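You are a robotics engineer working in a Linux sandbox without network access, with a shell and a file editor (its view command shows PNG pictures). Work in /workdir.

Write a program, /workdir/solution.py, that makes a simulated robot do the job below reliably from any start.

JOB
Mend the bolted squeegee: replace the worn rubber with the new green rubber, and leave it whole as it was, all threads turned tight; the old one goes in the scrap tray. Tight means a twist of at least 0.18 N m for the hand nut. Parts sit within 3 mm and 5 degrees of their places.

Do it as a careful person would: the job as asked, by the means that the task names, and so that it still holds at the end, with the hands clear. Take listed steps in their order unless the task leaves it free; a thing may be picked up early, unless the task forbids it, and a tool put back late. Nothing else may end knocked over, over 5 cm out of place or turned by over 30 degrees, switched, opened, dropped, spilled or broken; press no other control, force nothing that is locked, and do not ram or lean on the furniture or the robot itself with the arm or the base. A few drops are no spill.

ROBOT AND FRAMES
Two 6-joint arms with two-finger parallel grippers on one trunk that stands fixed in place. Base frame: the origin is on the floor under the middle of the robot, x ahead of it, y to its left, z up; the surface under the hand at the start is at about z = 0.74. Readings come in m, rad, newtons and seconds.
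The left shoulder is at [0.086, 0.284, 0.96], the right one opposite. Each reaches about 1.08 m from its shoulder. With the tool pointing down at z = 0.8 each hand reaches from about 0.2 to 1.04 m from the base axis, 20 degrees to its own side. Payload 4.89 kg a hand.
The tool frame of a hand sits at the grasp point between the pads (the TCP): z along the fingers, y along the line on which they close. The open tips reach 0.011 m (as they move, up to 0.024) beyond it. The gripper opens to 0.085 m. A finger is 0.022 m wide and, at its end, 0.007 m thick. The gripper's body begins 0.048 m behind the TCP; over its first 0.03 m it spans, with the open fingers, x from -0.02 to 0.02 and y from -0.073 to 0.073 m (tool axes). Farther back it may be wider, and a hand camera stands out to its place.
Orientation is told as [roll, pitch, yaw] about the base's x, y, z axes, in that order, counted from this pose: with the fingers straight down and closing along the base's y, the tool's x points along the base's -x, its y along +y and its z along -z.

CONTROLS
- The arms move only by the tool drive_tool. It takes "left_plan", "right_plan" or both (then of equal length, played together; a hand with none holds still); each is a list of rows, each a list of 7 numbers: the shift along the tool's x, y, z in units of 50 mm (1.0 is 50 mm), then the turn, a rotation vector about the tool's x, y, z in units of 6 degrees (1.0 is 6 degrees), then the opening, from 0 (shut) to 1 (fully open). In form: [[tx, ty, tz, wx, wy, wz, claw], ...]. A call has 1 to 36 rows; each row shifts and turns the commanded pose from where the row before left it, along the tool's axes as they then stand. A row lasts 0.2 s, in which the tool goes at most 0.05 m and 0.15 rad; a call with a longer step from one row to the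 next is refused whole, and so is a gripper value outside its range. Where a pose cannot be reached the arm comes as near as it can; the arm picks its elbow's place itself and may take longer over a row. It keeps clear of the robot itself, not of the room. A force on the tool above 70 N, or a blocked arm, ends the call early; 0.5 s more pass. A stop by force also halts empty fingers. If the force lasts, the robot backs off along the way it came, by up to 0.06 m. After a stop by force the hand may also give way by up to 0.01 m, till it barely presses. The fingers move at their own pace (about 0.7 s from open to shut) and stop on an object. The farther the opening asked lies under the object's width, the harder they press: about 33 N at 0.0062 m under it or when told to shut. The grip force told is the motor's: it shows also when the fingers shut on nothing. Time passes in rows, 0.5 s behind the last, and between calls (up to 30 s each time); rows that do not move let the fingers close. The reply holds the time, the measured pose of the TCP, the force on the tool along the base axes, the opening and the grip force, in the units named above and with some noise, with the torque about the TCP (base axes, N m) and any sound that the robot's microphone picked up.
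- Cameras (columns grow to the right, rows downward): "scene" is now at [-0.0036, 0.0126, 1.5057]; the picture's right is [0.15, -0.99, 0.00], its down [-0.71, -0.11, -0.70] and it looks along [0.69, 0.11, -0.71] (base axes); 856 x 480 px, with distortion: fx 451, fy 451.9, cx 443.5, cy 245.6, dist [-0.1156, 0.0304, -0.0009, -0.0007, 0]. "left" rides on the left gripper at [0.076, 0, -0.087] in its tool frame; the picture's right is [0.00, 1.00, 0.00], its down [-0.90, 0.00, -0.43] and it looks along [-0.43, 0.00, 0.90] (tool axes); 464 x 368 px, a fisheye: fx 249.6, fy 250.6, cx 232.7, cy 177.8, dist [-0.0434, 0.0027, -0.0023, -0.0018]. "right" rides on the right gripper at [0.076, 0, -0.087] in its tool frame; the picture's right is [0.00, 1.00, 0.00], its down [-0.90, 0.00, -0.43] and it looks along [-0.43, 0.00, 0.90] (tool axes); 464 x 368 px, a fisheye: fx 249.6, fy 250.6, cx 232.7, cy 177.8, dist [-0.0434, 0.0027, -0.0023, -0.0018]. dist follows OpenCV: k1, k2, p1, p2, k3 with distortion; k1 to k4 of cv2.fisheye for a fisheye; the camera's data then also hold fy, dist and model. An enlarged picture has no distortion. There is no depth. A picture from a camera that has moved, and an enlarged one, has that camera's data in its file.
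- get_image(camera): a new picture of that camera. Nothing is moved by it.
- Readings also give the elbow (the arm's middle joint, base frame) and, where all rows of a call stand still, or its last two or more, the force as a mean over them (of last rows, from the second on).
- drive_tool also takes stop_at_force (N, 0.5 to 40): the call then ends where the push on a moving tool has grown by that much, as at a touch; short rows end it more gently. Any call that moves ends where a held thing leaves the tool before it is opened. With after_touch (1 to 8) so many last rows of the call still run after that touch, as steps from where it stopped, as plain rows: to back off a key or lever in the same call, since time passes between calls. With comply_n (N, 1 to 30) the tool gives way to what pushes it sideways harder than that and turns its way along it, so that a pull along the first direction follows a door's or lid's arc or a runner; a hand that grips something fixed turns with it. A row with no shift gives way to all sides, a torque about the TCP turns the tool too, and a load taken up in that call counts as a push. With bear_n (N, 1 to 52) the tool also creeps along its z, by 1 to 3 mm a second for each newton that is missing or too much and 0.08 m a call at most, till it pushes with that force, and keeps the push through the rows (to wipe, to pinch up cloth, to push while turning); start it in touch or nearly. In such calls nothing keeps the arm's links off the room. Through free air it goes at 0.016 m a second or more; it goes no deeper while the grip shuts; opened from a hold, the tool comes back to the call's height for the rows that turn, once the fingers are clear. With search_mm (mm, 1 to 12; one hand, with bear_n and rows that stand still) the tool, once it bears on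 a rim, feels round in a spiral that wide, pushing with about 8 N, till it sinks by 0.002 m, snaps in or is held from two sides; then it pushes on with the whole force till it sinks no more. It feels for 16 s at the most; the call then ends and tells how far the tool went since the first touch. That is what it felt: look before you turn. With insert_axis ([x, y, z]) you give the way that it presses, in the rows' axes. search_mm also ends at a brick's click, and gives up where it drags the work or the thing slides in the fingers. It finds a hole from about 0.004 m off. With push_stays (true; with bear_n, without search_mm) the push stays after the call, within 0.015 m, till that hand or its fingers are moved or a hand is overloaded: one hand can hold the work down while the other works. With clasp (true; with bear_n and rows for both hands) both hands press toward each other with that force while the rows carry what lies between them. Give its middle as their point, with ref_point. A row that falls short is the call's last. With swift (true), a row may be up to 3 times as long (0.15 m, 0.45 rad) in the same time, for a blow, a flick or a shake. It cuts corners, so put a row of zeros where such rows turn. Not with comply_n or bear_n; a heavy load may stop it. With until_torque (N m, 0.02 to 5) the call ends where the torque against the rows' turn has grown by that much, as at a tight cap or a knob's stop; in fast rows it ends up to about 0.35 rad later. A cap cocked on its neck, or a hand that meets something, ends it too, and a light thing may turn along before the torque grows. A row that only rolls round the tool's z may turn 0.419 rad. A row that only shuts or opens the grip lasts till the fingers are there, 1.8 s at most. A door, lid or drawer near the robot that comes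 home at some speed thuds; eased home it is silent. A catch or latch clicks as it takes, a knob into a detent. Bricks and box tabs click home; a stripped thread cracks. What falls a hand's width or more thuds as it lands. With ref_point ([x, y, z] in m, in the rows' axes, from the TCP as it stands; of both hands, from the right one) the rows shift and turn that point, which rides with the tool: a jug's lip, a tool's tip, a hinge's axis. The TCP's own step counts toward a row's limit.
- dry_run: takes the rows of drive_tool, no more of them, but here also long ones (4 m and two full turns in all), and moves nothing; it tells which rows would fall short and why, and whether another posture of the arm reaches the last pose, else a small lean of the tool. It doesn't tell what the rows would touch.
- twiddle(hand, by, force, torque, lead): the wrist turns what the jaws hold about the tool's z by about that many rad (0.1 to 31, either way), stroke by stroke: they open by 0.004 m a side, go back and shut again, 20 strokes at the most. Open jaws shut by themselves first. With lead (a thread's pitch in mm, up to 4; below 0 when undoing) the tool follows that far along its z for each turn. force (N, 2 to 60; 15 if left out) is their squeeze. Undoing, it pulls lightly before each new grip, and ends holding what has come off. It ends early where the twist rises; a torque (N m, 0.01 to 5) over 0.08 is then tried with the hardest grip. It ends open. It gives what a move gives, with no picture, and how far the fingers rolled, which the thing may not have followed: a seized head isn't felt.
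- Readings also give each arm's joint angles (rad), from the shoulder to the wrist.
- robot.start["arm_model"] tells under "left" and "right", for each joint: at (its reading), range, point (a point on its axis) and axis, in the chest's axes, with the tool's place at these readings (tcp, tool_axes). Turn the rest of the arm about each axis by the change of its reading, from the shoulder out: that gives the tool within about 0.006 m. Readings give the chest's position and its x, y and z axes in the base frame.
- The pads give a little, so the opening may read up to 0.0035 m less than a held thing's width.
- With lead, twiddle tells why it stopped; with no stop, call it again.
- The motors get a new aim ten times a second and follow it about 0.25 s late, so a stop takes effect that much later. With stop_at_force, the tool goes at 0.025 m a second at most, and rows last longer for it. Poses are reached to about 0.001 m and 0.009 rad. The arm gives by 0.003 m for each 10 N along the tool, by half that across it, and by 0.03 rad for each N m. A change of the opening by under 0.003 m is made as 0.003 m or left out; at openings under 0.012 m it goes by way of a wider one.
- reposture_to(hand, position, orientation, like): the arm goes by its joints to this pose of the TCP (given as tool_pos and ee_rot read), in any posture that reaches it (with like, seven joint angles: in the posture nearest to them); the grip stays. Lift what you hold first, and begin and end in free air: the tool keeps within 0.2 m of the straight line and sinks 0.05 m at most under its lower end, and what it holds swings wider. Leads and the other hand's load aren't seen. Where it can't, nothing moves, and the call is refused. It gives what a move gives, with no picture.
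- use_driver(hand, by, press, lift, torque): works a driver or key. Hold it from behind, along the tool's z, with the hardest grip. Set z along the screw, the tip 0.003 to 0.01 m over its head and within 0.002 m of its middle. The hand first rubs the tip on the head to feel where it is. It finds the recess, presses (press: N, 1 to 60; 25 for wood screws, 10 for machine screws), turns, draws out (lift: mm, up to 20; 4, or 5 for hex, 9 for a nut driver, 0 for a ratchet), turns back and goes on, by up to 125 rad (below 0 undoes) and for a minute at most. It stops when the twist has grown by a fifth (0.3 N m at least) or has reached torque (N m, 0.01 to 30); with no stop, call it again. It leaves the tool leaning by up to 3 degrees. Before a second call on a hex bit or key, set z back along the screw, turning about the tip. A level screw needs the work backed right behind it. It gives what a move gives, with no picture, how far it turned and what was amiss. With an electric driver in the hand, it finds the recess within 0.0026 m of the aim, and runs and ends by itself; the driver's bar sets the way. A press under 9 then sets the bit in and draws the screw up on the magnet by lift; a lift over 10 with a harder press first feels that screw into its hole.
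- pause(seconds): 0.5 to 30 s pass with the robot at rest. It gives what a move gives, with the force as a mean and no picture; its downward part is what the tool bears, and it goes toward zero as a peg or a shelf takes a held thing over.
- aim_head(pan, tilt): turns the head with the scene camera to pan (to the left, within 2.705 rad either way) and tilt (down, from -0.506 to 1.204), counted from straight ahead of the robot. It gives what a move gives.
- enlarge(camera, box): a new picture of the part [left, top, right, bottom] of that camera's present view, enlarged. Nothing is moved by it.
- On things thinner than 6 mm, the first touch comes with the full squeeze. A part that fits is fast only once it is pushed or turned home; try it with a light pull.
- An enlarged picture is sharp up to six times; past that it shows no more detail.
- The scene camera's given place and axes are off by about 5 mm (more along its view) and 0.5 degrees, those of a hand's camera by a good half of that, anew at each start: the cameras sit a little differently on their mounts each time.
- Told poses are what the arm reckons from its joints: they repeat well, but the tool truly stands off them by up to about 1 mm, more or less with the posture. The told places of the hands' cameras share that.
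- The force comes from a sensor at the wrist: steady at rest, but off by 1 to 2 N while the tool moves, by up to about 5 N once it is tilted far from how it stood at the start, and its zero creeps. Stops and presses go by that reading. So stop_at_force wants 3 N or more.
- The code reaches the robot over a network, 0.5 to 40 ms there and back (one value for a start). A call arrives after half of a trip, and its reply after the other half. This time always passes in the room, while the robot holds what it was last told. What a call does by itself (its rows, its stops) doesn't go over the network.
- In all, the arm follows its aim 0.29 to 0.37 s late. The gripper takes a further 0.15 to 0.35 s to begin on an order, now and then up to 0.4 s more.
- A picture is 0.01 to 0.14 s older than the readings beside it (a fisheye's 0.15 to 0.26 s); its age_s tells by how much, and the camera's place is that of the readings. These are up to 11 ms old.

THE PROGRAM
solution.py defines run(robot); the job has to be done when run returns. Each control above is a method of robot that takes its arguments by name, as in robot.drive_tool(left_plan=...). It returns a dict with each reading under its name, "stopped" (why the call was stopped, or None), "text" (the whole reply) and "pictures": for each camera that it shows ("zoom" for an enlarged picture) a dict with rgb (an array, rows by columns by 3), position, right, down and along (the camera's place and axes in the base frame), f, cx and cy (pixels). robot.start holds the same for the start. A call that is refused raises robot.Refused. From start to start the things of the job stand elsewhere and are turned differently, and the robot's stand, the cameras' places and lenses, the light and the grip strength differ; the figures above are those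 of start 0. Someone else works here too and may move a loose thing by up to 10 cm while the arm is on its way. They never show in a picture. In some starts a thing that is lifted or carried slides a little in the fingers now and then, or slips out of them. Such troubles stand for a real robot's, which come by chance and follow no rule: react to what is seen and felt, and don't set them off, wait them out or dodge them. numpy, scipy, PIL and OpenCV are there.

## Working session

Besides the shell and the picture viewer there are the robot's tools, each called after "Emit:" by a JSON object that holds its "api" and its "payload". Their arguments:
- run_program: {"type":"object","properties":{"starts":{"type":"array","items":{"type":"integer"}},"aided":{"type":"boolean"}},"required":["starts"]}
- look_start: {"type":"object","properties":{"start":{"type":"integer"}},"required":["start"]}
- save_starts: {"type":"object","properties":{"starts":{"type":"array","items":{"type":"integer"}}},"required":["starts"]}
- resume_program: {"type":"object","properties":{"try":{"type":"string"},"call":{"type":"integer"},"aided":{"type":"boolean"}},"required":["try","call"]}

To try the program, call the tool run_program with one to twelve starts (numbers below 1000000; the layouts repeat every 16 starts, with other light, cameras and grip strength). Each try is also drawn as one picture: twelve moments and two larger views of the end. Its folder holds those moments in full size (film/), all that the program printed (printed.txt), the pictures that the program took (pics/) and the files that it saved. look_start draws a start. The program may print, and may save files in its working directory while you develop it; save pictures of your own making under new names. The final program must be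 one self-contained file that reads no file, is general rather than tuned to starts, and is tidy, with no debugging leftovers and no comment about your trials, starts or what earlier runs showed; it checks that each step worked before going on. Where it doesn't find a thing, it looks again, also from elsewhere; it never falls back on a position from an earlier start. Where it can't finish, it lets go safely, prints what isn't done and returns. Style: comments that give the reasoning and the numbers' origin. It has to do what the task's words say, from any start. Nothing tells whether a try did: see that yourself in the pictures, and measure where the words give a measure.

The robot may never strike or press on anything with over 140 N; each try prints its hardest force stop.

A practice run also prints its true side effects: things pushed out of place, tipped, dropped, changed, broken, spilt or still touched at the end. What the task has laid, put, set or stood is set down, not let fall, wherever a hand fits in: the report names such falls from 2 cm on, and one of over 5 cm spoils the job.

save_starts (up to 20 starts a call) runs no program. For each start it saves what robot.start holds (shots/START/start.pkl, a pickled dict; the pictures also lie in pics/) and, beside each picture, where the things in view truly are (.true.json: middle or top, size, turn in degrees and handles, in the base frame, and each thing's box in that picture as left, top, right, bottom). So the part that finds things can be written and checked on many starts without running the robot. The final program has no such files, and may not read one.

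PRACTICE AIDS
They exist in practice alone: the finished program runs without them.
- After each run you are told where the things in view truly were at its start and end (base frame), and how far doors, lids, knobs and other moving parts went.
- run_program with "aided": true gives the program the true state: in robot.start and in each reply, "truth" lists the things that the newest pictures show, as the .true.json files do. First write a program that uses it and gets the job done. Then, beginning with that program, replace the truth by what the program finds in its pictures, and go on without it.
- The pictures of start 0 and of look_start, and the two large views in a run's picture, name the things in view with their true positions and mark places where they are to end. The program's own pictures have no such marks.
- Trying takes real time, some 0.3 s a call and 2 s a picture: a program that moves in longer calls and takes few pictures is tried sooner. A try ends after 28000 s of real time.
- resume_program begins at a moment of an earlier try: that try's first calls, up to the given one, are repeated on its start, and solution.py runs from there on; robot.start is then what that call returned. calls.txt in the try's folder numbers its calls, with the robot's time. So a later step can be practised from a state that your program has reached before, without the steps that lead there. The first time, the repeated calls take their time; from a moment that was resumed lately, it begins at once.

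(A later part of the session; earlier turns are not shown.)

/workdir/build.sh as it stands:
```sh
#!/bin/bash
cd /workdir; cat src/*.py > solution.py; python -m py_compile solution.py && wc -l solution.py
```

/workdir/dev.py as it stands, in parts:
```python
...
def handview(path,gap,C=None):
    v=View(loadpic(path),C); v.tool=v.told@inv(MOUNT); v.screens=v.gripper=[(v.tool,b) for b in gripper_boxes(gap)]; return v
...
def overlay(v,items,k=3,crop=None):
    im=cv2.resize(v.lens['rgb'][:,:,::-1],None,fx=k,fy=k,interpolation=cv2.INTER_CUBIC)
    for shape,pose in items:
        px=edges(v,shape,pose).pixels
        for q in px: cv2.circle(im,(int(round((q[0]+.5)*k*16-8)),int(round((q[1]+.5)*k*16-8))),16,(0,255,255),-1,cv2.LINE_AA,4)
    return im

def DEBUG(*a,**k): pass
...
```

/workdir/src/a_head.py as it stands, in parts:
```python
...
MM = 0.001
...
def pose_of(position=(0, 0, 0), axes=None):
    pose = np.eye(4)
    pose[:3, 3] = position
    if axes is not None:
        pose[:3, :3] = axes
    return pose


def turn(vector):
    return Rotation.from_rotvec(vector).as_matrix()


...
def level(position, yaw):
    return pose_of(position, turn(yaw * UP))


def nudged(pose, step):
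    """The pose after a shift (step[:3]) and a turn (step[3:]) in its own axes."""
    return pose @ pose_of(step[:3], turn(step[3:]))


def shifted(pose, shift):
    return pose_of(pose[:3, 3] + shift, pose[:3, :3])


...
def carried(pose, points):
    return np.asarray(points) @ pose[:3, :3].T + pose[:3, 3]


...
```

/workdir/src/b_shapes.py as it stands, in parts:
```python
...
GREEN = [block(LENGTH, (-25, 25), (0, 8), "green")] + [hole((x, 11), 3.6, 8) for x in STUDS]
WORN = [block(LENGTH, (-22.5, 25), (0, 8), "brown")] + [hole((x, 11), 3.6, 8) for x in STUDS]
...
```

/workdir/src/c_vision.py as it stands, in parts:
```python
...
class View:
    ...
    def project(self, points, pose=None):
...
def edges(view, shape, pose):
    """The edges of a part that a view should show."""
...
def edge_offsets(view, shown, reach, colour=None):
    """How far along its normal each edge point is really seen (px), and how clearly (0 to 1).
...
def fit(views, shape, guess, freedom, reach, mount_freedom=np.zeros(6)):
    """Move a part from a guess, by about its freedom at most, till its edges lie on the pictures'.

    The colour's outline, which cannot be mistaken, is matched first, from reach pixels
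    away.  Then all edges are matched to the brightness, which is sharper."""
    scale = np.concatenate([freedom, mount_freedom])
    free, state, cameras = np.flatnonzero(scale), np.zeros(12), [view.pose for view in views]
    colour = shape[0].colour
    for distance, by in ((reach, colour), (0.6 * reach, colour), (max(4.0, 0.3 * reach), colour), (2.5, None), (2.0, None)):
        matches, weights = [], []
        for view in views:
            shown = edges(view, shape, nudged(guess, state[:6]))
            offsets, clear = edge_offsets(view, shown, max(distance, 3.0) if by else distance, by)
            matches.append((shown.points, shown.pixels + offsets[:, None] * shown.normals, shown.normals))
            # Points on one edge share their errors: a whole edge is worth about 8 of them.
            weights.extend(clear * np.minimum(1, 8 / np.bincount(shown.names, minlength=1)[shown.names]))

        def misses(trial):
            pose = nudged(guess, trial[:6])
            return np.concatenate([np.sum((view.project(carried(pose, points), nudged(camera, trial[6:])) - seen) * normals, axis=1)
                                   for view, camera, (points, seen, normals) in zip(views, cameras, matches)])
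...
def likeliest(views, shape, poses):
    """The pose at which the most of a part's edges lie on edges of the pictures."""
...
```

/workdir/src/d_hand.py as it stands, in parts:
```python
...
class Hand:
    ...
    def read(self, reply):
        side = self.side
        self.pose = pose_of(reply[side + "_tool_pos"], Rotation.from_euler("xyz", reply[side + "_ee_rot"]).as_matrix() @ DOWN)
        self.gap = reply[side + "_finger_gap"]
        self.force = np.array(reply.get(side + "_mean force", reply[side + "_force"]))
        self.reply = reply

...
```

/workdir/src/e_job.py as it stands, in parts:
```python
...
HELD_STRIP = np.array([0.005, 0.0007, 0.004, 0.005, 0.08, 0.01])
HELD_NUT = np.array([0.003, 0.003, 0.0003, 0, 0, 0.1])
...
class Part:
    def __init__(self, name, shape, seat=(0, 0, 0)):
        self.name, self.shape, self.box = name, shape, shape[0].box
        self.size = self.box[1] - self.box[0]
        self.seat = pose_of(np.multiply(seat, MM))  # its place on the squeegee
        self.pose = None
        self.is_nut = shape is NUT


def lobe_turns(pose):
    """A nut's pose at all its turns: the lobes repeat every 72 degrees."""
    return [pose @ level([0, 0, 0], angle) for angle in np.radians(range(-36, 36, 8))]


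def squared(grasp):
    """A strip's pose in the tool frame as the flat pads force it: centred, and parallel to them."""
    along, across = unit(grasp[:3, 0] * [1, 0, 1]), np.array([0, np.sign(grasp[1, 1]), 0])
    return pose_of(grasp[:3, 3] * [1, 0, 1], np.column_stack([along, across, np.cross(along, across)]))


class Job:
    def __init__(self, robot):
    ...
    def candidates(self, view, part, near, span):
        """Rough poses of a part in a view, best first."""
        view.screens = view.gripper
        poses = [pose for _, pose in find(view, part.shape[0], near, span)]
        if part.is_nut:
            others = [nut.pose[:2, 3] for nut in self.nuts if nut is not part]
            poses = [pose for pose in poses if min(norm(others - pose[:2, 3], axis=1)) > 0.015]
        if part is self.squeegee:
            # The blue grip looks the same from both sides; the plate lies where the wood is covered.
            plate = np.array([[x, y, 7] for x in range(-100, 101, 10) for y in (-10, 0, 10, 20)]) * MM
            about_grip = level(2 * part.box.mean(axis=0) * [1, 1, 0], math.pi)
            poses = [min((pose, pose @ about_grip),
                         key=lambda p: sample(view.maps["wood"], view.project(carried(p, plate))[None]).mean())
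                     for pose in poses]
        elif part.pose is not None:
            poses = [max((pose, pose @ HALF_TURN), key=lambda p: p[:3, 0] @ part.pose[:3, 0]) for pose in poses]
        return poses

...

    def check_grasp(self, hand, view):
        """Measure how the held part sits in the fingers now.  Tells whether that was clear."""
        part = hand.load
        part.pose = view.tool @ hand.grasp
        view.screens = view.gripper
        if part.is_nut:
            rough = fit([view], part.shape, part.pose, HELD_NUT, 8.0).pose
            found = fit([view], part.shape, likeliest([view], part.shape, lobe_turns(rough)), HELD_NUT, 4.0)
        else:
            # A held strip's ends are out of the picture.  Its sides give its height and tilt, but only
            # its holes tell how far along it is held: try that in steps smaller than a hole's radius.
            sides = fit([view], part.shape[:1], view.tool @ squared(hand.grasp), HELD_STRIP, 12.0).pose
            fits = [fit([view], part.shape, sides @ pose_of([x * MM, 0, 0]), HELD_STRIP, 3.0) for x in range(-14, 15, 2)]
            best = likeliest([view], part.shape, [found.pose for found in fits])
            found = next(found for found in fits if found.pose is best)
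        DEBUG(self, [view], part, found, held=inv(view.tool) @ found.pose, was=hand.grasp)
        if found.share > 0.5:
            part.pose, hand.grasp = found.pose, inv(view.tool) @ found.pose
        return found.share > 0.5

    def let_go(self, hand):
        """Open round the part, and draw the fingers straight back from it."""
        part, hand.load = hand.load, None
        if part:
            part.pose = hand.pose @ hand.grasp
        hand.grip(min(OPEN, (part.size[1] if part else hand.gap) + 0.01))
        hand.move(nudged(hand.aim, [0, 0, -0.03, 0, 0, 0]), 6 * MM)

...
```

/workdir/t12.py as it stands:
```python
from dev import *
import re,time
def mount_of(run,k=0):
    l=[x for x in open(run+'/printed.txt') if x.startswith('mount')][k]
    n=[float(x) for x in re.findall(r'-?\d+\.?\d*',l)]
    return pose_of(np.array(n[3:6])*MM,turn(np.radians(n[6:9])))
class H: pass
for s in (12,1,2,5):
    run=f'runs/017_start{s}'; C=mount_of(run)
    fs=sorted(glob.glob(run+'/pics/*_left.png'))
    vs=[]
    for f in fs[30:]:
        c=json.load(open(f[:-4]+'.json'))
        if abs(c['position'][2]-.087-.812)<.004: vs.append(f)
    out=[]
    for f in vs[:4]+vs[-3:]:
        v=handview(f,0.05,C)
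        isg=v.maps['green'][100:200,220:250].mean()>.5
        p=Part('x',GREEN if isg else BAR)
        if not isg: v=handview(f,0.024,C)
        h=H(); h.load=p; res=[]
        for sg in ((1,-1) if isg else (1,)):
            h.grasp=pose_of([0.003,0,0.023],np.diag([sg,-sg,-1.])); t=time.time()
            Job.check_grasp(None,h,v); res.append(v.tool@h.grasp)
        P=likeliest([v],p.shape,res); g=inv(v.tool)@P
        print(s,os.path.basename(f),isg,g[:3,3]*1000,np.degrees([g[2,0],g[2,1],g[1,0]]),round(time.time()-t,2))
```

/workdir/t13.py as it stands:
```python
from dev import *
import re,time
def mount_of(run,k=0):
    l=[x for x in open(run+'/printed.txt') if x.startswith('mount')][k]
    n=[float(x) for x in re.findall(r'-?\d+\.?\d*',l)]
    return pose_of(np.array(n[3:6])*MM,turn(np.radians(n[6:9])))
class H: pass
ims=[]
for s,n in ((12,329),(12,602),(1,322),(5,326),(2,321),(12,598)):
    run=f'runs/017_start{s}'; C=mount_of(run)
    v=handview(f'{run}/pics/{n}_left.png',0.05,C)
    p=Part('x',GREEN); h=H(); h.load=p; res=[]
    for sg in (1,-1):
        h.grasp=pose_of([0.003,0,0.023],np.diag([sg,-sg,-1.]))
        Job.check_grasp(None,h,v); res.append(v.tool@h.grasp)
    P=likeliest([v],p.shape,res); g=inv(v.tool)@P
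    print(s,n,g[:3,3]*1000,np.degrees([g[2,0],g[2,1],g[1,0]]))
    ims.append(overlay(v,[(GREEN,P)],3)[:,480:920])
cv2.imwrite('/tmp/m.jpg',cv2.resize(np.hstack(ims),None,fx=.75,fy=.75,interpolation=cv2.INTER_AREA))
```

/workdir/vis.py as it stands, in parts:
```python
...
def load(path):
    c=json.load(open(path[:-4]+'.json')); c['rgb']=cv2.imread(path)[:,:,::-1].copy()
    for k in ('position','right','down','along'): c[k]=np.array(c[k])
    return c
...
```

View /tmp/m.jpg

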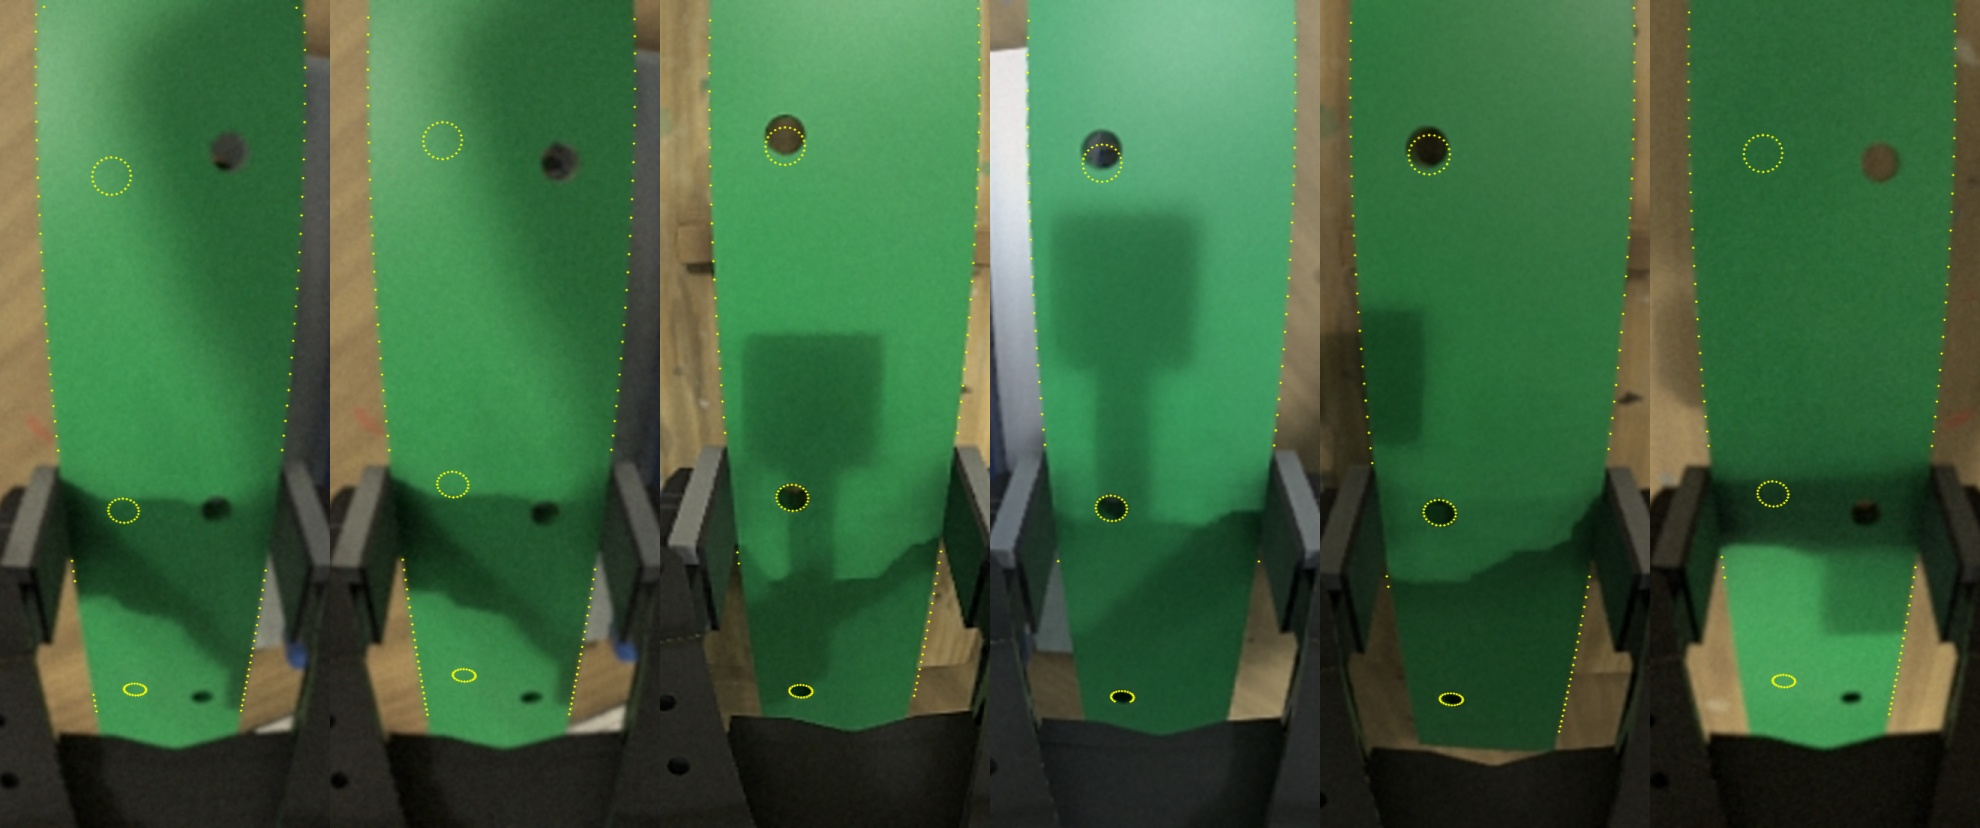

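```bash
cd /workdir && cat > t14.py <<'EOF'
from dev import *
import re,time
from scipy.optimize import least_squares
def mount_of(run,k=0):
    l=[x for x in open(run+'/printed.txt') if x.startswith('mount')][k]
    n=[float(x) for x in re.findall(r'-?\d+\.?\d*',l)]
    return pose_of(np.array(n[3:6])*MM,turn(np.radians(n[6:9])))
for s,n,sg in ((12,329,-1),(12,602,-1),(12,598,-1),(1,322,1),(1,360,1),(5,326,1),(2,321,1),(2,325,1)):
  for sg in (1,-1):
    run=f'runs/017_start{s}'; C=mount_of(run)
    f=sorted(glob.glob(f'{run}/pics/*_left.png')); f=min(f,key=lambda x:abs(int(os.path.basename(x)[:3])-n))
    v=handview(f,0.05,C)
    P0=v.tool@pose_of([0,0,0.0235],np.diag([sg,-sg,-1.]))
    offs=[];sc=[]
    for hl in GREEN[1:]:
        def score(P):
            o,c=edge_offsets(v,edges(v,[hl],P),2.0); return np.sum(c*np.exp(-o**2))
        g=[(x,y) for x in np.arange(-10,10,.5) for y in (-1,-.5,0,.5,1)]
        S=[score(P0@pose_of([x*MM,y*MM,0])) for x,y in g]
        offs.append(g[np.argmax(S)]); sc.append(max(S))
    if sum(sc)<25: continue
    M=[]
    for hl,(x,y) in zip(GREEN[1:],offs):
        e=edges(v,[hl],P0@pose_of([x*MM,y*MM,0])); o,c=edge_offsets(v,e,2.0); M.append((e.points,e.pixels+o[:,None]*e.normals,e.normals,c))
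    def res(x):
        P=nudged(P0,[x[0]*MM,x[1]*MM,x[2]*MM,0,x[3]*.01,x[4]*.01])
        return np.concatenate([np.sum((v.project(carried(P,p))-q)*nn,axis=1)*c for p,q,nn,c in M]+[[x[3]*.3]])
    x=least_squares(res,np.zeros(5),loss='soft_l1',f_scale=.5).x
    P=nudged(P0,[x[0]*MM,x[1]*MM,x[2]*MM,0,x[3]*.01,x[4]*.01]); g=inv(v.tool)@P
    print(s,n,sg,offs,np.round(sc),g[:3,3]*1000,np.degrees([g[2,0],g[1,0]]))
    e=edges(v,GREEN[:1],P); o,c=edge_offsets(v,e,4.0)
    for side in (-1,1):
        m=e.points[:,1]*side>0.02
        scale=norm(v.project(carried(P,e.points[m]+[0,MM,0]))-e.pixels[m],axis=1)
        X=e.points[m,0]*sg*1000
        print('    side',side,[f"{np.median((o[m]/scale)[(X>a)&(X<=b)]):.2f}" for a,b in ((-120,-30),(15,45),(45,75),(75,110)) if ((X>a)&(X<=b)).any()])
EOF
python3 t14.py
```

```text
12 329 -1 [(np.float64(-2.0), 0), (np.float64(-0.5), 0), (np.float64(0.5), 0)] [ 9. 16. 19.] [ 2.14 -0.2  21.32] [0.34 0.06]
    side -1 ['0.51', '0.78', '0.21']
    side 1 ['-0.78', '-0.77', '-0.95']
12 602 -1 [(np.float64(0.0), 0), (np.float64(0.5), 0), (np.float64(1.0), 0)] [ 9. 14. 20.] [-0.07  0.01 22.74] [ 0.17 -0.15]
    side -1 ['-1.58', '-1.42', '-1.40']
    side 1 ['-0.82', '-0.92', '-1.01']
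12 598 -1 [(np.float64(0.0), 0), (np.float64(0.5), 0), (np.float64(1.0), -0.5)] [14. 11. 17.] [ 0.05 -0.12 22.81] [ 0.01 -0.08]
    side -1 ['-1.60', '0.49', '0.40']
    side 1 ['-0.73', '-0.63', '-0.61']
1 322 1 [(np.float64(-1.5), -0.5), (np.float64(-0.5), -0.5), (np.float64(0.5), -0.5)] [22. 22. 21.] [ 0.41  0.54 22.29] [0.09 0.14]
    side -1 ['-1.53', '-1.44', '-1.45', '-1.47']
    side 1 ['-0.44', '-0.54', '-0.54']
1 360 1 [(np.float64(-1.5), -0.5), (np.float64(-0.5), -0.5), (np.float64(0.5), -0.5)] [22. 17. 18.] [ 0.32  0.55 22.29] [0.08 0.16]
    side -1 ['-1.44', '-1.57', '-1.41', '-1.41']
    side 1 ['-0.63', '-0.58', '-0.48']
5 326 1 [(np.float64(-3.5), -0.5), (np.float64(-2.5), -0.5), (np.float64(-1.5), -0.5)] [18. 21. 19.] [-1.29  0.5  21.67] [0.02 0.01]
    side -1 ['-1.50', '0.87', '0.86']
    side 1 ['-0.72', '-0.83', '-0.82']
2 321 1 [(np.float64(2.5), 0), (np.float64(1.0), 0), (np.float64(1.0), 0)] [18. 21. 21.] [ 1.11  0.13 23.26] [-1.02  0.12]
    side -1 ['-0.78', '-0.86', '-0.71', '-0.66']
    side 1 ['-0.74', '-0.79', '-0.85']
2 325 1 [(np.float64(2.5), 0), (np.float64(0.5), 0), (np.float64(1.0), 0)] [20. 18. 21.] [ 1.12  0.16 23.18] [-1.02  0.09]
    side -1 ['-0.91', '-0.81', '-0.76', '-0.92']
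    side 1 ['-0.78', '-0.82', '-0.91']
```

```bash
cd /workdir && cat > t15.py <<'EOF'
from dev import *
import re,time
from scipy.optimize import least_squares
def mount_of(run,k=0):
    l=[x for x in open(run+'/printed.txt') if x.startswith('mount')][k]
    n=[float(x) for x in re.findall(r'-?\d+\.?\d*',l)]
    return pose_of(np.array(n[3:6])*MM,turn(np.radians(n[6:9])))
T={1:(.911,.569,-123),2:(.984,.442,-103),5:(.834,.498,-76),12:(.891,.414,-103)}
ims=[]
for s,t in T.items():
    run=f'runs/017_start{s}'; C=mount_of(run)
    vs=[handview(f,0.085,C) for f in sorted(glob.glob(f'{run}/pics/*_left.png'))[25:45]]
    vs=[v for v in vs if norm(v.tool[:2,3]-t[:2])<.04 and v.tool[2,3]>.825]
    P0=fit(vs,GREEN,level([t[0],t[1],.761],math.radians(t[2])),LOOSE,10).pose
    P=P0
    for it in range(3):
        M=[]
        for v in vs:
            e=edges(v,GREEN,P); o,c=edge_offsets(v,e,2.5); c=c*(e.names>=8); M.append((e.points,e.pixels+o[:,None]*e.normals,e.normals,c))
        def res(x):
            Q=nudged(P,[x[0]*MM,x[1]*MM,x[2]*MM,0,0,x[3]*.01])
            return np.concatenate([np.sum((v.project(carried(Q,p))-q)*nn,axis=1)*c for v,(p,q,nn,c) in zip(vs,M)])
        x=least_squares(res,np.zeros(4),loss='soft_l1',f_scale=.5).x
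        P=nudged(P,[x[0]*MM,x[1]*MM,x[2]*MM,0,0,x[3]*.01])
    print(s,len(vs),P0[:3,3]*1000,P[:3,3]*1000)
    for v in vs:
        e=edges(v,GREEN[:1],P); o,c=edge_offsets(v,e,4.0); out=[]
        for nm in np.unique(e.names):
            m=e.names==nm
            d=[MM,0,0] if nm%4<2 else [0,MM,0]
            scale=np.abs(np.sum((v.project(carried(P,e.points[m]+d))-e.pixels[m])*e.normals[m],axis=1))
            out.append(f"{nm}:{np.median(o[m]/scale):.2f}")
        print('    ',out)
    v=vs[-1]; c=v.project(carried(P,[[.09*np.sign(P[:3,0]@v.tool[:3,0]),0,.008]]))[0].astype(int)*5
    im=overlay(v,[(GREEN,P)],5); ims.append(im[0:600,c[0]-250:c[0]+250])
cv2.imwrite('/tmp/m.jpg',np.hstack(ims))
EOF
python3 t15.py
```

```text
1 3 [911.69 568.23 760.64] [911.66 568.23 760.64]
     ['0:0.18', '1:0.03', '2:0.02', '3:0.09', '6:-0.20']
     ['0:0.25', '1:-0.11', '2:0.30', '3:-0.15', '6:-0.25']
     ['0:-0.16', '1:-0.10', '2:-0.17', '3:0.08']
2 3 [983.73 442.99 760.97] [983.58 442.92 761.23]
     ['0:-0.19', '1:-0.55', '2:-0.14', '3:0.11', '6:-0.32']
     ['0:-0.38', '1:-0.60', '2:0.12', '3:-0.31', '6:-0.49']
     ['0:-0.19', '1:-0.33', '2:-0.19', '3:0.10']
5 3 [833.46 498.24 759.7 ] [833.39 498.2  759.81]
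     ['0:-0.11', '1:-0.15', '2:0.67', '3:-0.00', '6:-0.14']
     ['0:0.47', '1:-0.44', '2:0.14', '3:0.09', '6:-1.13']
     ['0:-0.36', '1:0.02', '2:-0.16', '3:0.14']
12 3 [891.38 414.08 761.04] [891.24 414.01 761.18]
     ['0:0.12', '1:0.08', '2:0.43', '3:0.03', '6:-1.01']
     ['0:0.96', '1:-0.56', '2:0.30', '3:0.17', '6:-1.25']
     ['0:0.17', '1:-0.47', '2:-0.14', '3:0.26']
```

View /tmp/m.jpg

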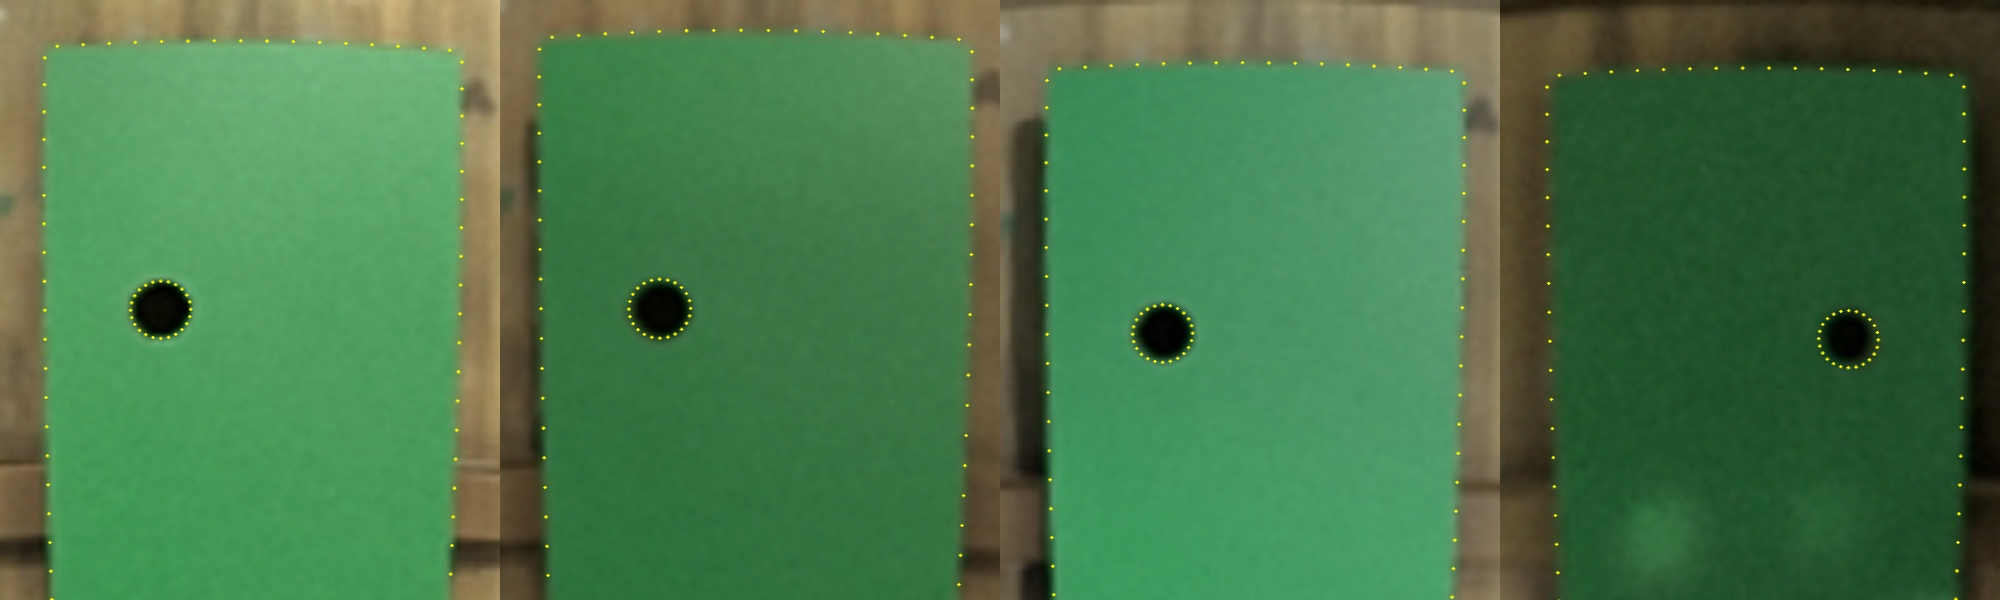

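```bash
cd /workdir && python3 - <<'EOF'
def sub(path, old, new):
    s=open(path).read()
    assert s.count(old)==1,(path,old,s.count(old))
    open(path,'w').write(s.replace(old,new))
E='src/e_job.py'
sub(E,'''    def __init__(self, name, shape, seat=(0, 0, 0)):
        self.name, self.shape, self.box = name, shape, shape[0].box
''','''    def __init__(self, name, shape, seat=(0, 0, 0)):
        self.name, self.shape, self.box = name, shape, shape[0].box
        squeeze = 0.96 if shape is GREEN or shape is WORN else 1  # the grip narrows rubber by 2 mm
        self.held_shape = [prism._replace(points=prism.points * [1, squeeze]) for prism in shape]
''')
s=open(E).read()
a=s.index('    def check_grasp'); b=s.index('    def let_go')
blk=s[a:b].replace('part.shape','shape').replace('        part = hand.load\n','        part, shape = hand.load, hand.load.held_shape\n')
open(E,'w').write(s[:a]+blk+s[b:])
EOF
sed -i 's/likeliest(\[v\],p.shape,res)/likeliest([v],p.held_shape,res)/; s/\[(GREEN,P)\],3)/[(p.held_shape,P)],3)/' t12.py t13.py; python3 t13.py; python3 t12.py | grep True
```

```text
12 329 [ 1.91  0.26 22.09] [-0.16 -0.06 -0.03]
12 602 [-0.19  0.35 23.05] [-0.04  0.01 -0.14]
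1 322 [ 0.43  0.09 22.28] [ 0.07 -0.03  0.13]
5 326 [-1.34  0.04 21.84] [ 0.35 -0.11  0.01]
2 321 [ 0.87 -0.35 20.79] [0.15 0.11 0.3 ]
12 598 [-0.01  0.32 23.12] [-0.22 -0.05 -0.14]
12 311_left.png True [ 3.9   0.86 22.51] [ 2.92 -0.02  0.15] 0.52
12 329_left.png True [ 1.91  0.26 22.09] [-0.16 -0.06 -0.03] 0.52
12 593_left.png True [ 8.64  0.76 62.87] [ 3.94  0.17 -0.84] 0.54
12 598_left.png True [-0.01  0.32 23.12] [-0.22 -0.05 -0.14] 0.48
12 602_left.png True [-0.19  0.35 23.05] [-0.04  0.01 -0.14] 0.47
1 309_left.png True [-10.52  -0.28  14.22] [-1.22  0.02  0.02] 0.44
1 322_left.png True [ 0.43  0.09 22.28] [ 0.07 -0.03  0.13] 0.46
2 321_left.png True [ 0.87 -0.35 20.79] [0.15 0.11 0.3 ] 0.47
2 325_left.png True [ 1.18 -0.13 22.96] [-1.14  0.3   0.11] 0.5
5 309_left.png True [ 3.  0. 23.] [-0.  0. -0.] 0.49
5 326_left.png True [-1.34  0.04 21.84] [ 0.35 -0.11  0.01] 0.49
```

View /tmp/m.jpg

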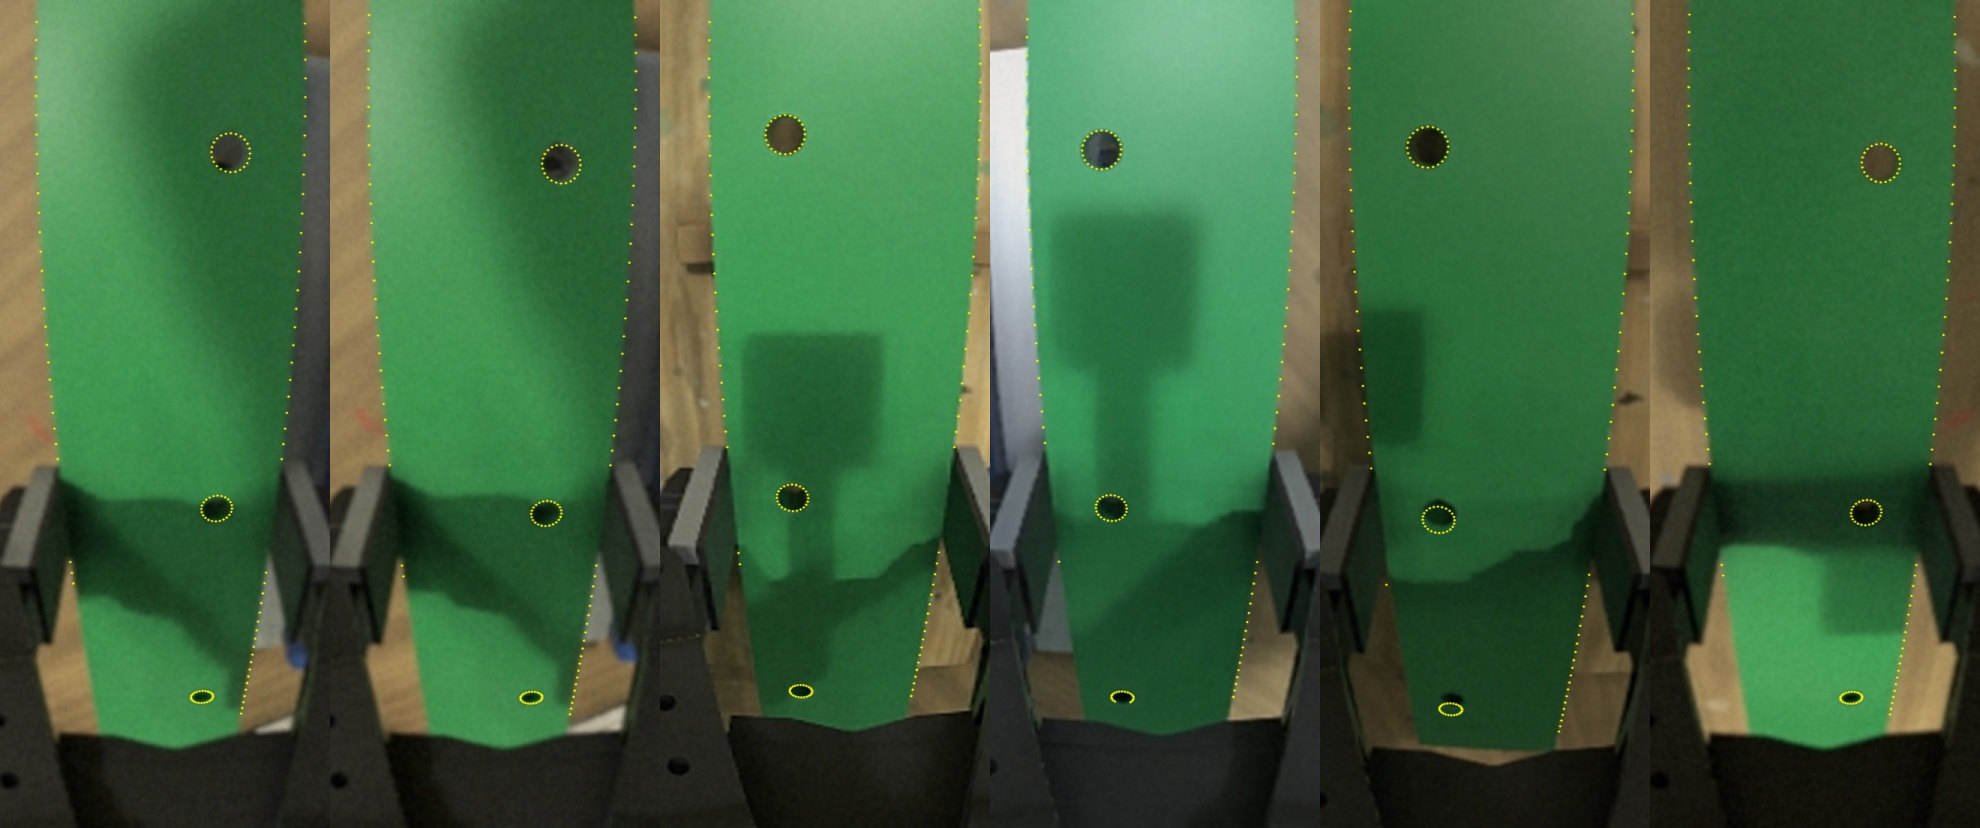

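```bash
cd /workdir && python3 - <<'EOF'
def sub(path, old, new):
    s=open(path).read()
    assert s.count(old)==1,(path,old,s.count(old))
    open(path,'w').write(s.replace(old,new))
E='src/e_job.py'
s=open(E).read()
a=s.index('        if part.is_nut:\n            rough = fit'); b=s.index('        DEBUG(self, [view], part, found, held')
s=s[:a]+'''        if part.is_nut:
            freedom, guesses = HELD_NUT, lobe_turns(fit([view], shape, part.pose, HELD_NUT, 8.0).pose)
        else:
            # A held strip's ends are out of the picture.  Its sides give its distance to about 2 %;
            # its holes tell that better, and they alone tell how far along it is held.
            sides = fit([view], shape[:1], view.tool @ squared(hand.grasp), HELD_STRIP, 12.0).pose
            freedom, guesses = HELD_STRIP, [shifted(sides, farther * (sides[:3, 3] - view.pose[:3, 3])) @ pose_of([along * MM, 0, 0])
                                            for farther in np.arange(-0.03, 0.031, 0.01) for along in np.arange(-15, 15.1, 0.75)]
        found = fit([view], shape, likeliest([view], shape if part.is_nut else shape[1:], guesses), freedom, 0)
'''+s[b:]
open(E,'w').write(s)
V='src/c_vision.py'
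sub(V,'''    for distance, by in ((reach, colour), (0.6 * reach, colour), (max(4.0, 0.3 * reach), colour), (2.5, None), (2.0, None)):
''','''    stages = [(max(4.0, share * reach), colour) for share in (1, 0.6, 0.3) if reach]
    for distance, by in stages + [(2.5, None), (2.0, None)]:
''')
sub(V,"edge_offsets(view, shown, max(distance, 3.0) if by else distance, by)","edge_offsets(view, shown, distance, by)")
sub(V,'''is matched first, from reach pixels
    away.  Then''','''is matched first, from reach pixels
    away (0 leaves that out).  Then''')
EOF
python3 t13.py; python3 t12.py; ./build.sh
```

```text
12 329 [ 1.89  0.29 22.06] [-0.15 -0.06 -0.  ]
12 602 [-0.26  0.36 23.07] [-0.    0.02 -0.13]
1 322 [ 0.42  0.09 22.27] [ 0.08 -0.02  0.14]
5 326 [-1.35  0.03 21.88] [ 0.34 -0.08  0.01]
2 321 [ 1.14 -0.15 23.1 ] [-1.1   0.22  0.09]
12 598 [-0.    0.3  23.13] [-0.21 -0.05 -0.15]
12 217_left.png False [-0.45  0.33 26.38] [-0.42 -0.01  0.22] 0.54
12 233_left.png False [ 3. -0. 23.] [-0.  0. -0.] 0.53
12 311_left.png True [ 3.  0. 23.] [-0.  0. -0.] 0.52
12 329_left.png True [ 1.89  0.29 22.06] [-0.15 -0.06 -0.  ] 0.49
12 593_left.png True [ 3. -0. 23.] [ 0.  0. -0.] 0.52
12 598_left.png True [-0.    0.3  23.13] [-0.21 -0.05 -0.15] 0.47
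12 602_left.png True [-0.26  0.36 23.07] [-0.    0.02 -0.13] 0.59
1 212_left.png False [ 0.5   0.14 25.56] [ 0.11 -0.   -0.07] 0.5
1 229_left.png False [ 3.  0. 23.] [ 0.  0. -0.] 0.56
1 309_left.png True [ 3.  0. 23.] [ 0. -0.  0.] 0.49
1 322_left.png True [ 0.42  0.09 22.27] [ 0.08 -0.02  0.14] 0.53
1 388_left.png False [-0.49  0.1  24.7 ] [ 0.49 -0.    0.24] 0.51
1 391_left.png False [-0.51  0.09 24.72] [ 0.51 -0.    0.24] 0.47
1 394_left.png False [-0.52  0.08 24.73] [ 0.5  -0.    0.25] 0.49
2 214_left.png False [ 0.9  -0.01 25.37] [0.41 0.01 0.17] 0.52
2 230_left.png False [ 3.  0. 23.] [-0.  0. -0.] 0.54
2 321_left.png True [ 1.14 -0.15 23.1 ] [-1.1   0.22  0.09] 0.6
2 325_left.png True [ 1.18 -0.12 22.93] [-1.16  0.27  0.09] 0.58
2 395_left.png False [ 0.15 -0.01 24.71] [0.19 0.01 0.16] 0.58
2 398_left.png False [ 0.16 -0.01 24.66] [0.11 0.   0.15] 0.55
2 401_left.png False [ 0.14  0.02 24.73] [0.19 0.   0.17] 0.52
5 214_left.png False [-0.59  0.11 25.87] [0.34 0.01 0.04] 0.55
5 231_left.png False [ 3.  0. 23.] [-0. -0.  0.] 0.58
5 309_left.png True [ 3.  0. 23.] [-0.  0. -0.] 0.54
5 326_left.png True [-1.35  0.03 21.88] [ 0.34 -0.08  0.01] 0.54
5 381_left.png False [-0.43  0.12 25.14] [ 0.03 -0.01 -0.22] 0.54
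5 384_left.png False [-0.42  0.15 25.13] [ 0.   -0.   -0.22] 0.53
5 387_left.png False [-0.43  0.14 25.11] [ 0.02 -0.01 -0.22] 0.54
1224 solution.py
```

Emit:
{"api": "run_program", "payload": {"starts": [0,1,2,3,4,6]}}

```text
start 0: the program ran to its end; ended at 1085 s after 550 calls; force stops 0; side effects: none; picture: runs/019_start0/film.png
truly, at the start (base frame, m): squeegee handle middle [0.73, 0.096, 0.758], turned -135.0 degrees; green rubber middle [0.863, 0.429, 0.765], turned -108.0 degrees; clamp bar middle [0.71, 0.116, 0.76], turned -135.0 degrees; hand nut middle [0.762, 0.169, 0.773], turned -135.0 degrees; hand nut middle [0.71, 0.116, 0.773], turned -135.0 degrees; hand nut middle [0.657, 0.063, 0.773], turned -135.0 degrees; worn rubber middle [0.702, 0.124, 0.751], turned -135.0 degrees; scrap tray top [0.841, -0.184, 0.744], turned -84.0 degrees; scrap tray middle [0.841, -0.184, 0.755], turned -84.0 degrees; folded teal t-shirt middle [0.655, -0.579, 0.792], turned -90.0 degrees; folded teal t-shirt middle [0.662, -0.573, 0.771], turned -89.0 degrees; folded teal t-shirt middle [0.654, -0.581, 0.75], turned -91.0 degrees; spares board middle [0.863, 0.429, 0.75], turned -108.0 degrees
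truly, at the end (base frame, m): squeegee handle middle [0.734, 0.093, 0.758], turned -133.0 degrees; green rubber middle [0.705, 0.12, 0.751], turned -133.0 degrees; clamp bar middle [0.712, 0.113, 0.76], turned -133.0 degrees; hand nut middle [0.764, 0.168, 0.773], turned 46.0 degrees; hand nut middle [0.713, 0.113, 0.773], turned 45.0 degrees; hand nut middle [0.662, 0.058, 0.773], turned 41.0 degrees; worn rubber middle [0.841, -0.184, 0.748], turned -84.0 degrees; scrap tray top [0.841, -0.184, 0.744], turned -84.0 degrees; folded teal t-shirt middle [0.655, -0.579, 0.792], turned -90.0 degrees; folded teal t-shirt middle [0.662, -0.573, 0.771], turned -89.0 degrees; folded teal t-shirt middle [0.654, -0.581, 0.75], turned -91.0 degrees; spares board middle [0.864, 0.429, 0.75], turned -108.0 degrees
The squeegee is mended.

start 1: the program ran to its end; ended at 1170 s after 583 calls; force stops 0; side effects: none; picture: runs/019_start1/film.png
truly, at the start (base frame, m): squeegee handle middle [0.904, 0.218, 0.758], turned -98.0 degrees; green rubber middle [0.911, 0.569, 0.765], turned -123.0 degrees; clamp bar middle [0.876, 0.222, 0.76], turned -98.0 degrees; hand nut middle [0.886, 0.297, 0.773], turned -98.0 degrees; hand nut middle [0.876, 0.222, 0.773], turned -98.0 degrees; hand nut middle [0.866, 0.148, 0.773], turned -98.0 degrees; worn rubber middle [0.865, 0.224, 0.751], turned -98.0 degrees; scrap tray top [0.97, -0.127, 0.744], turned -90.0 degrees; spares board middle [0.911, 0.569, 0.75], turned -123.0 degrees; scrap tray middle [0.97, -0.127, 0.755], turned -90.0 degrees
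truly, at the end (base frame, m): squeegee handle middle [0.917, 0.221, 0.758], turned -96.0 degrees; green rubber middle [0.878, 0.225, 0.751], turned -95.0 degrees; clamp bar middle [0.889, 0.224, 0.76], turned -95.0 degrees; hand nut middle [0.896, 0.299, 0.773], turned 90.0 degrees; hand nut middle [0.889, 0.224, 0.773], turned 81.0 degrees; hand nut middle [0.881, 0.149, 0.773], turned 97.0 degrees; worn rubber middle [0.973, -0.127, 0.748], turned -90.0 degrees; scrap tray top [0.97, -0.127, 0.744], turned -90.0 degrees; folded teal t-shirt middle [0.755, -0.529, 0.792], turned -90.0 degrees; folded teal t-shirt middle [0.762, -0.523, 0.771], turned -89.0 degrees; folded teal t-shirt middle [0.754, -0.531, 0.75], turned -91.0 degrees
Once more: the fingers met something beside the clamp bar.
Once more: the hand nut 3 has shifted in the fingers.
The squeegee is mended.

start 2: the program ran to its end; ended at 1050 s after 535 calls; force stops 0; side effects: none; picture: runs/019_start2/film.png
truly, at the start (base frame, m): squeegee handle middle [0.828, 0.097, 0.758], turned -140.0 degrees; green rubber middle [0.984, 0.442, 0.765], turned -103.0 degrees; clamp bar middle [0.809, 0.119, 0.76], turned -140.0 degrees; hand nut middle [0.867, 0.167, 0.773], turned -140.0 degrees; hand nut middle [0.809, 0.119, 0.773], turned -140.0 degrees; hand nut middle [0.752, 0.07, 0.773], turned -140.0 degrees; worn rubber middle [0.802, 0.127, 0.751], turned -140.0 degrees; scrap tray top [0.912, -0.209, 0.744], turned -93.0 degrees; scrap tray middle [0.912, -0.209, 0.755], turned -93.0 degrees
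truly, at the end (base frame, m): squeegee handle middle [0.829, 0.097, 0.758], turned -137.0 degrees; green rubber middle [0.803, 0.126, 0.751], turned -137.0 degrees; clamp bar middle [0.809, 0.118, 0.76], turned -137.0 degrees; hand nut middle [0.864, 0.169, 0.773], turned 67.0 degrees; hand nut middle [0.809, 0.118, 0.773], turned 57.0 degrees; hand nut middle [0.755, 0.066, 0.773], turned 53.0 degrees; worn rubber middle [0.911, -0.212, 0.748], turned -93.0 degrees; scrap tray top [0.912, -0.209, 0.744], turned -93.0 degrees; folded teal t-shirt middle [0.755, -0.629, 0.792], turned -90.0 degrees; folded teal t-shirt middle [0.762, -0.623, 0.771], turned -89.0 degrees; folded teal t-shirt middle [0.754, -0.631, 0.75], turned -91.0 degrees
The squeegee is mended.

start 3: the program ran to its end; ended at 1294 s after 662 calls; force stops 0; side effects: none; picture: runs/019_start3/film.png
truly, at the start (base frame, m): squeegee handle middle [0.915, 0.25, 0.758], turned -73.0 degrees; green rubber middle [0.872, 0.538, 0.765], turned -72.0 degrees; clamp bar middle [0.887, 0.242, 0.76], turned -73.0 degrees; hand nut middle [0.865, 0.313, 0.773], turned -73.0 degrees; hand nut middle [0.887, 0.242, 0.773], turned -73.0 degrees; hand nut middle [0.909, 0.17, 0.773], turned -73.0 degrees; worn rubber middle [0.877, 0.238, 0.751], turned -73.0 degrees; scrap tray top [0.886, -0.069, 0.744], turned -101.0 degrees; spares board middle [0.872, 0.538, 0.75], turned -72.0 degrees; scrap tray middle [0.886, -0.069, 0.755], turned -101.0 degrees
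truly, at the end (base frame, m): squeegee handle middle [0.918, 0.253, 0.758], turned -70.0 degrees; green rubber middle [0.881, 0.24, 0.751], turned -70.0 degrees; clamp bar middle [0.892, 0.243, 0.76], turned -70.0 degrees; hand nut middle [0.866, 0.313, 0.773], turned 112.0 degrees; hand nut middle [0.892, 0.243, 0.773], turned 111.0 degrees; hand nut middle [0.918, 0.173, 0.773], turned 111.0 degrees; worn rubber middle [0.885, -0.071, 0.748], turned -100.0 degrees; scrap tray top [0.886, -0.069, 0.744], turned -101.0 degrees; folded teal t-shirt middle [0.705, -0.529, 0.792], turned -90.0 degrees; folded teal t-shirt middle [0.712, -0.523, 0.771], turned -89.0 degrees; folded teal t-shirt middle [0.704, -0.531, 0.75], turned -91.0 degrees; spares board middle [0.872, 0.538, 0.75], turned -72.0 degrees
Once more: the hand nut 1 has shifted in the fingers.
Once more: the hand nut 2 has shifted in the fingers.
Once more: the hand nut 3 has shifted in the fingers.
The squeegee is mended.

start 4: the program ran to its end; ended at 570 s after 293 calls; force stops 0; side effects: none; picture: runs/019_start4/film.png
truly, at the start (base frame, m): squeegee handle middle [0.775, 0.12, 0.758], turned -123.0 degrees; green rubber middle [0.847, 0.402, 0.765], turned -108.0 degrees; clamp bar middle [0.751, 0.136, 0.76], turned -123.0 degrees; hand nut middle [0.793, 0.198, 0.773], turned -123.0 degrees; hand nut middle [0.751, 0.136, 0.773], turned -123.0 degrees; hand nut middle [0.71, 0.073, 0.773], turned -123.0 degrees; worn rubber middle [0.742, 0.142, 0.751], turned -123.0 degrees; scrap tray top [0.825, -0.242, 0.744], turned -96.0 degrees; scrap tray middle [0.825, -0.242, 0.755], turned -96.0 degrees; spares board middle [0.847, 0.402, 0.75], turned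 -108.0 degrees
truly, at the end (base frame, m): squeegee handle middle [0.775, 0.119, 0.758], turned -122.0 degrees; green rubber middle [0.847, 0.402, 0.765], turned -108.0 degrees; clamp bar middle [0.591, 0.342, 0.745], turned -90.0 degrees; hand nut middle [0.681, 0.241, 0.748], turned 34.0 degrees; hand nut middle [0.631, 0.151, 0.748], turned 45.0 degrees; hand nut middle [0.631, -0.01, 0.748], turned 38.0 degrees; worn rubber middle [0.826, -0.236, 0.748], turned -95.0 degrees; scrap tray top [0.825, -0.242, 0.744], turned -96.0 degrees; folded teal t-shirt middle [0.655, -0.629, 0.792], turned -90.0 degrees; folded teal t-shirt middle [0.662, -0.623, 0.771], turned -89.0 degrees; folded teal t-shirt middle [0.654, -0.631, 0.75], turned -91.0 degrees; spares board middle [0.847, 0.402, 0.75], turned -108.0 degrees
Once more: the worn rubber slipped out of the fingers.
Looking for the scrap tray.
Looking for the scrap tray.
Looking for the scrap tray.
Stopped: cannot find the scrap tray.
Not done: put the worn rubber in the scrap tray; put on the green rubber; put on the clamp bar; put on and tighten hand nut 1; put on and tighten hand nut 2; put on and tighten hand nut 3; take the hands away.

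start 6: the program ran to its end; ended at 527 s after 275 calls; force stops 0; side effects: none; picture: runs/019_start6/film.png
truly, at the start (base frame, m): squeegee handle middle [0.762, 0.251, 0.758], turned -109.0 degrees; green rubber middle [0.871, 0.565, 0.765], turned -78.0 degrees; clamp bar middle [0.735, 0.26, 0.76], turned -109.0 degrees; hand nut middle [0.759, 0.331, 0.773], turned -109.0 degrees; hand nut middle [0.735, 0.26, 0.773], turned -109.0 degrees; hand nut middle [0.711, 0.189, 0.773], turned -109.0 degrees; worn rubber middle [0.724, 0.263, 0.751], turned -109.0 degrees; scrap tray top [0.88, -0.066, 0.744], turned -71.0 degrees; spares board middle [0.871, 0.565, 0.75], turned -78.0 degrees
truly, at the end (base frame, m): squeegee handle middle [0.765, 0.251, 0.758], turned -108.0 degrees; green rubber middle [0.871, 0.565, 0.765], turned -78.0 degrees; clamp bar middle [0.641, 0.49, 0.745], turned -90.0 degrees; hand nut middle [0.76, 0.44, 0.748], turned 56.0 degrees; hand nut middle [0.63, 0.311, 0.748], turned 59.0 degrees; hand nut middle [0.679, 0.091, 0.748], turned 54.0 degrees; worn rubber middle [0.881, -0.067, 0.748], turned -71.0 degrees; scrap tray top [0.88, -0.066, 0.744], turned -71.0 degrees; folded teal t-shirt middle [0.705, -0.479, 0.792], turned -90.0 degrees; folded teal t-shirt middle [0.712, -0.473, 0.771], turned -89.0 degrees; folded teal t-shirt middle [0.704, -0.481, 0.75], turned -91.0 degrees; spares board middle [0.871, 0.565, 0.75], turned -78.0 degrees
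Looking for the scrap tray.
Looking for the scrap tray.
Looking for the scrap tray.
Stopped: cannot find the scrap tray.
Not done: put the worn rubber in the scrap tray; put on the green rubber; put on the clamp bar; put on and tighten hand nut 1; put on and tighten hand nut 2; put on and tighten hand nut 3; take the hands away.
```

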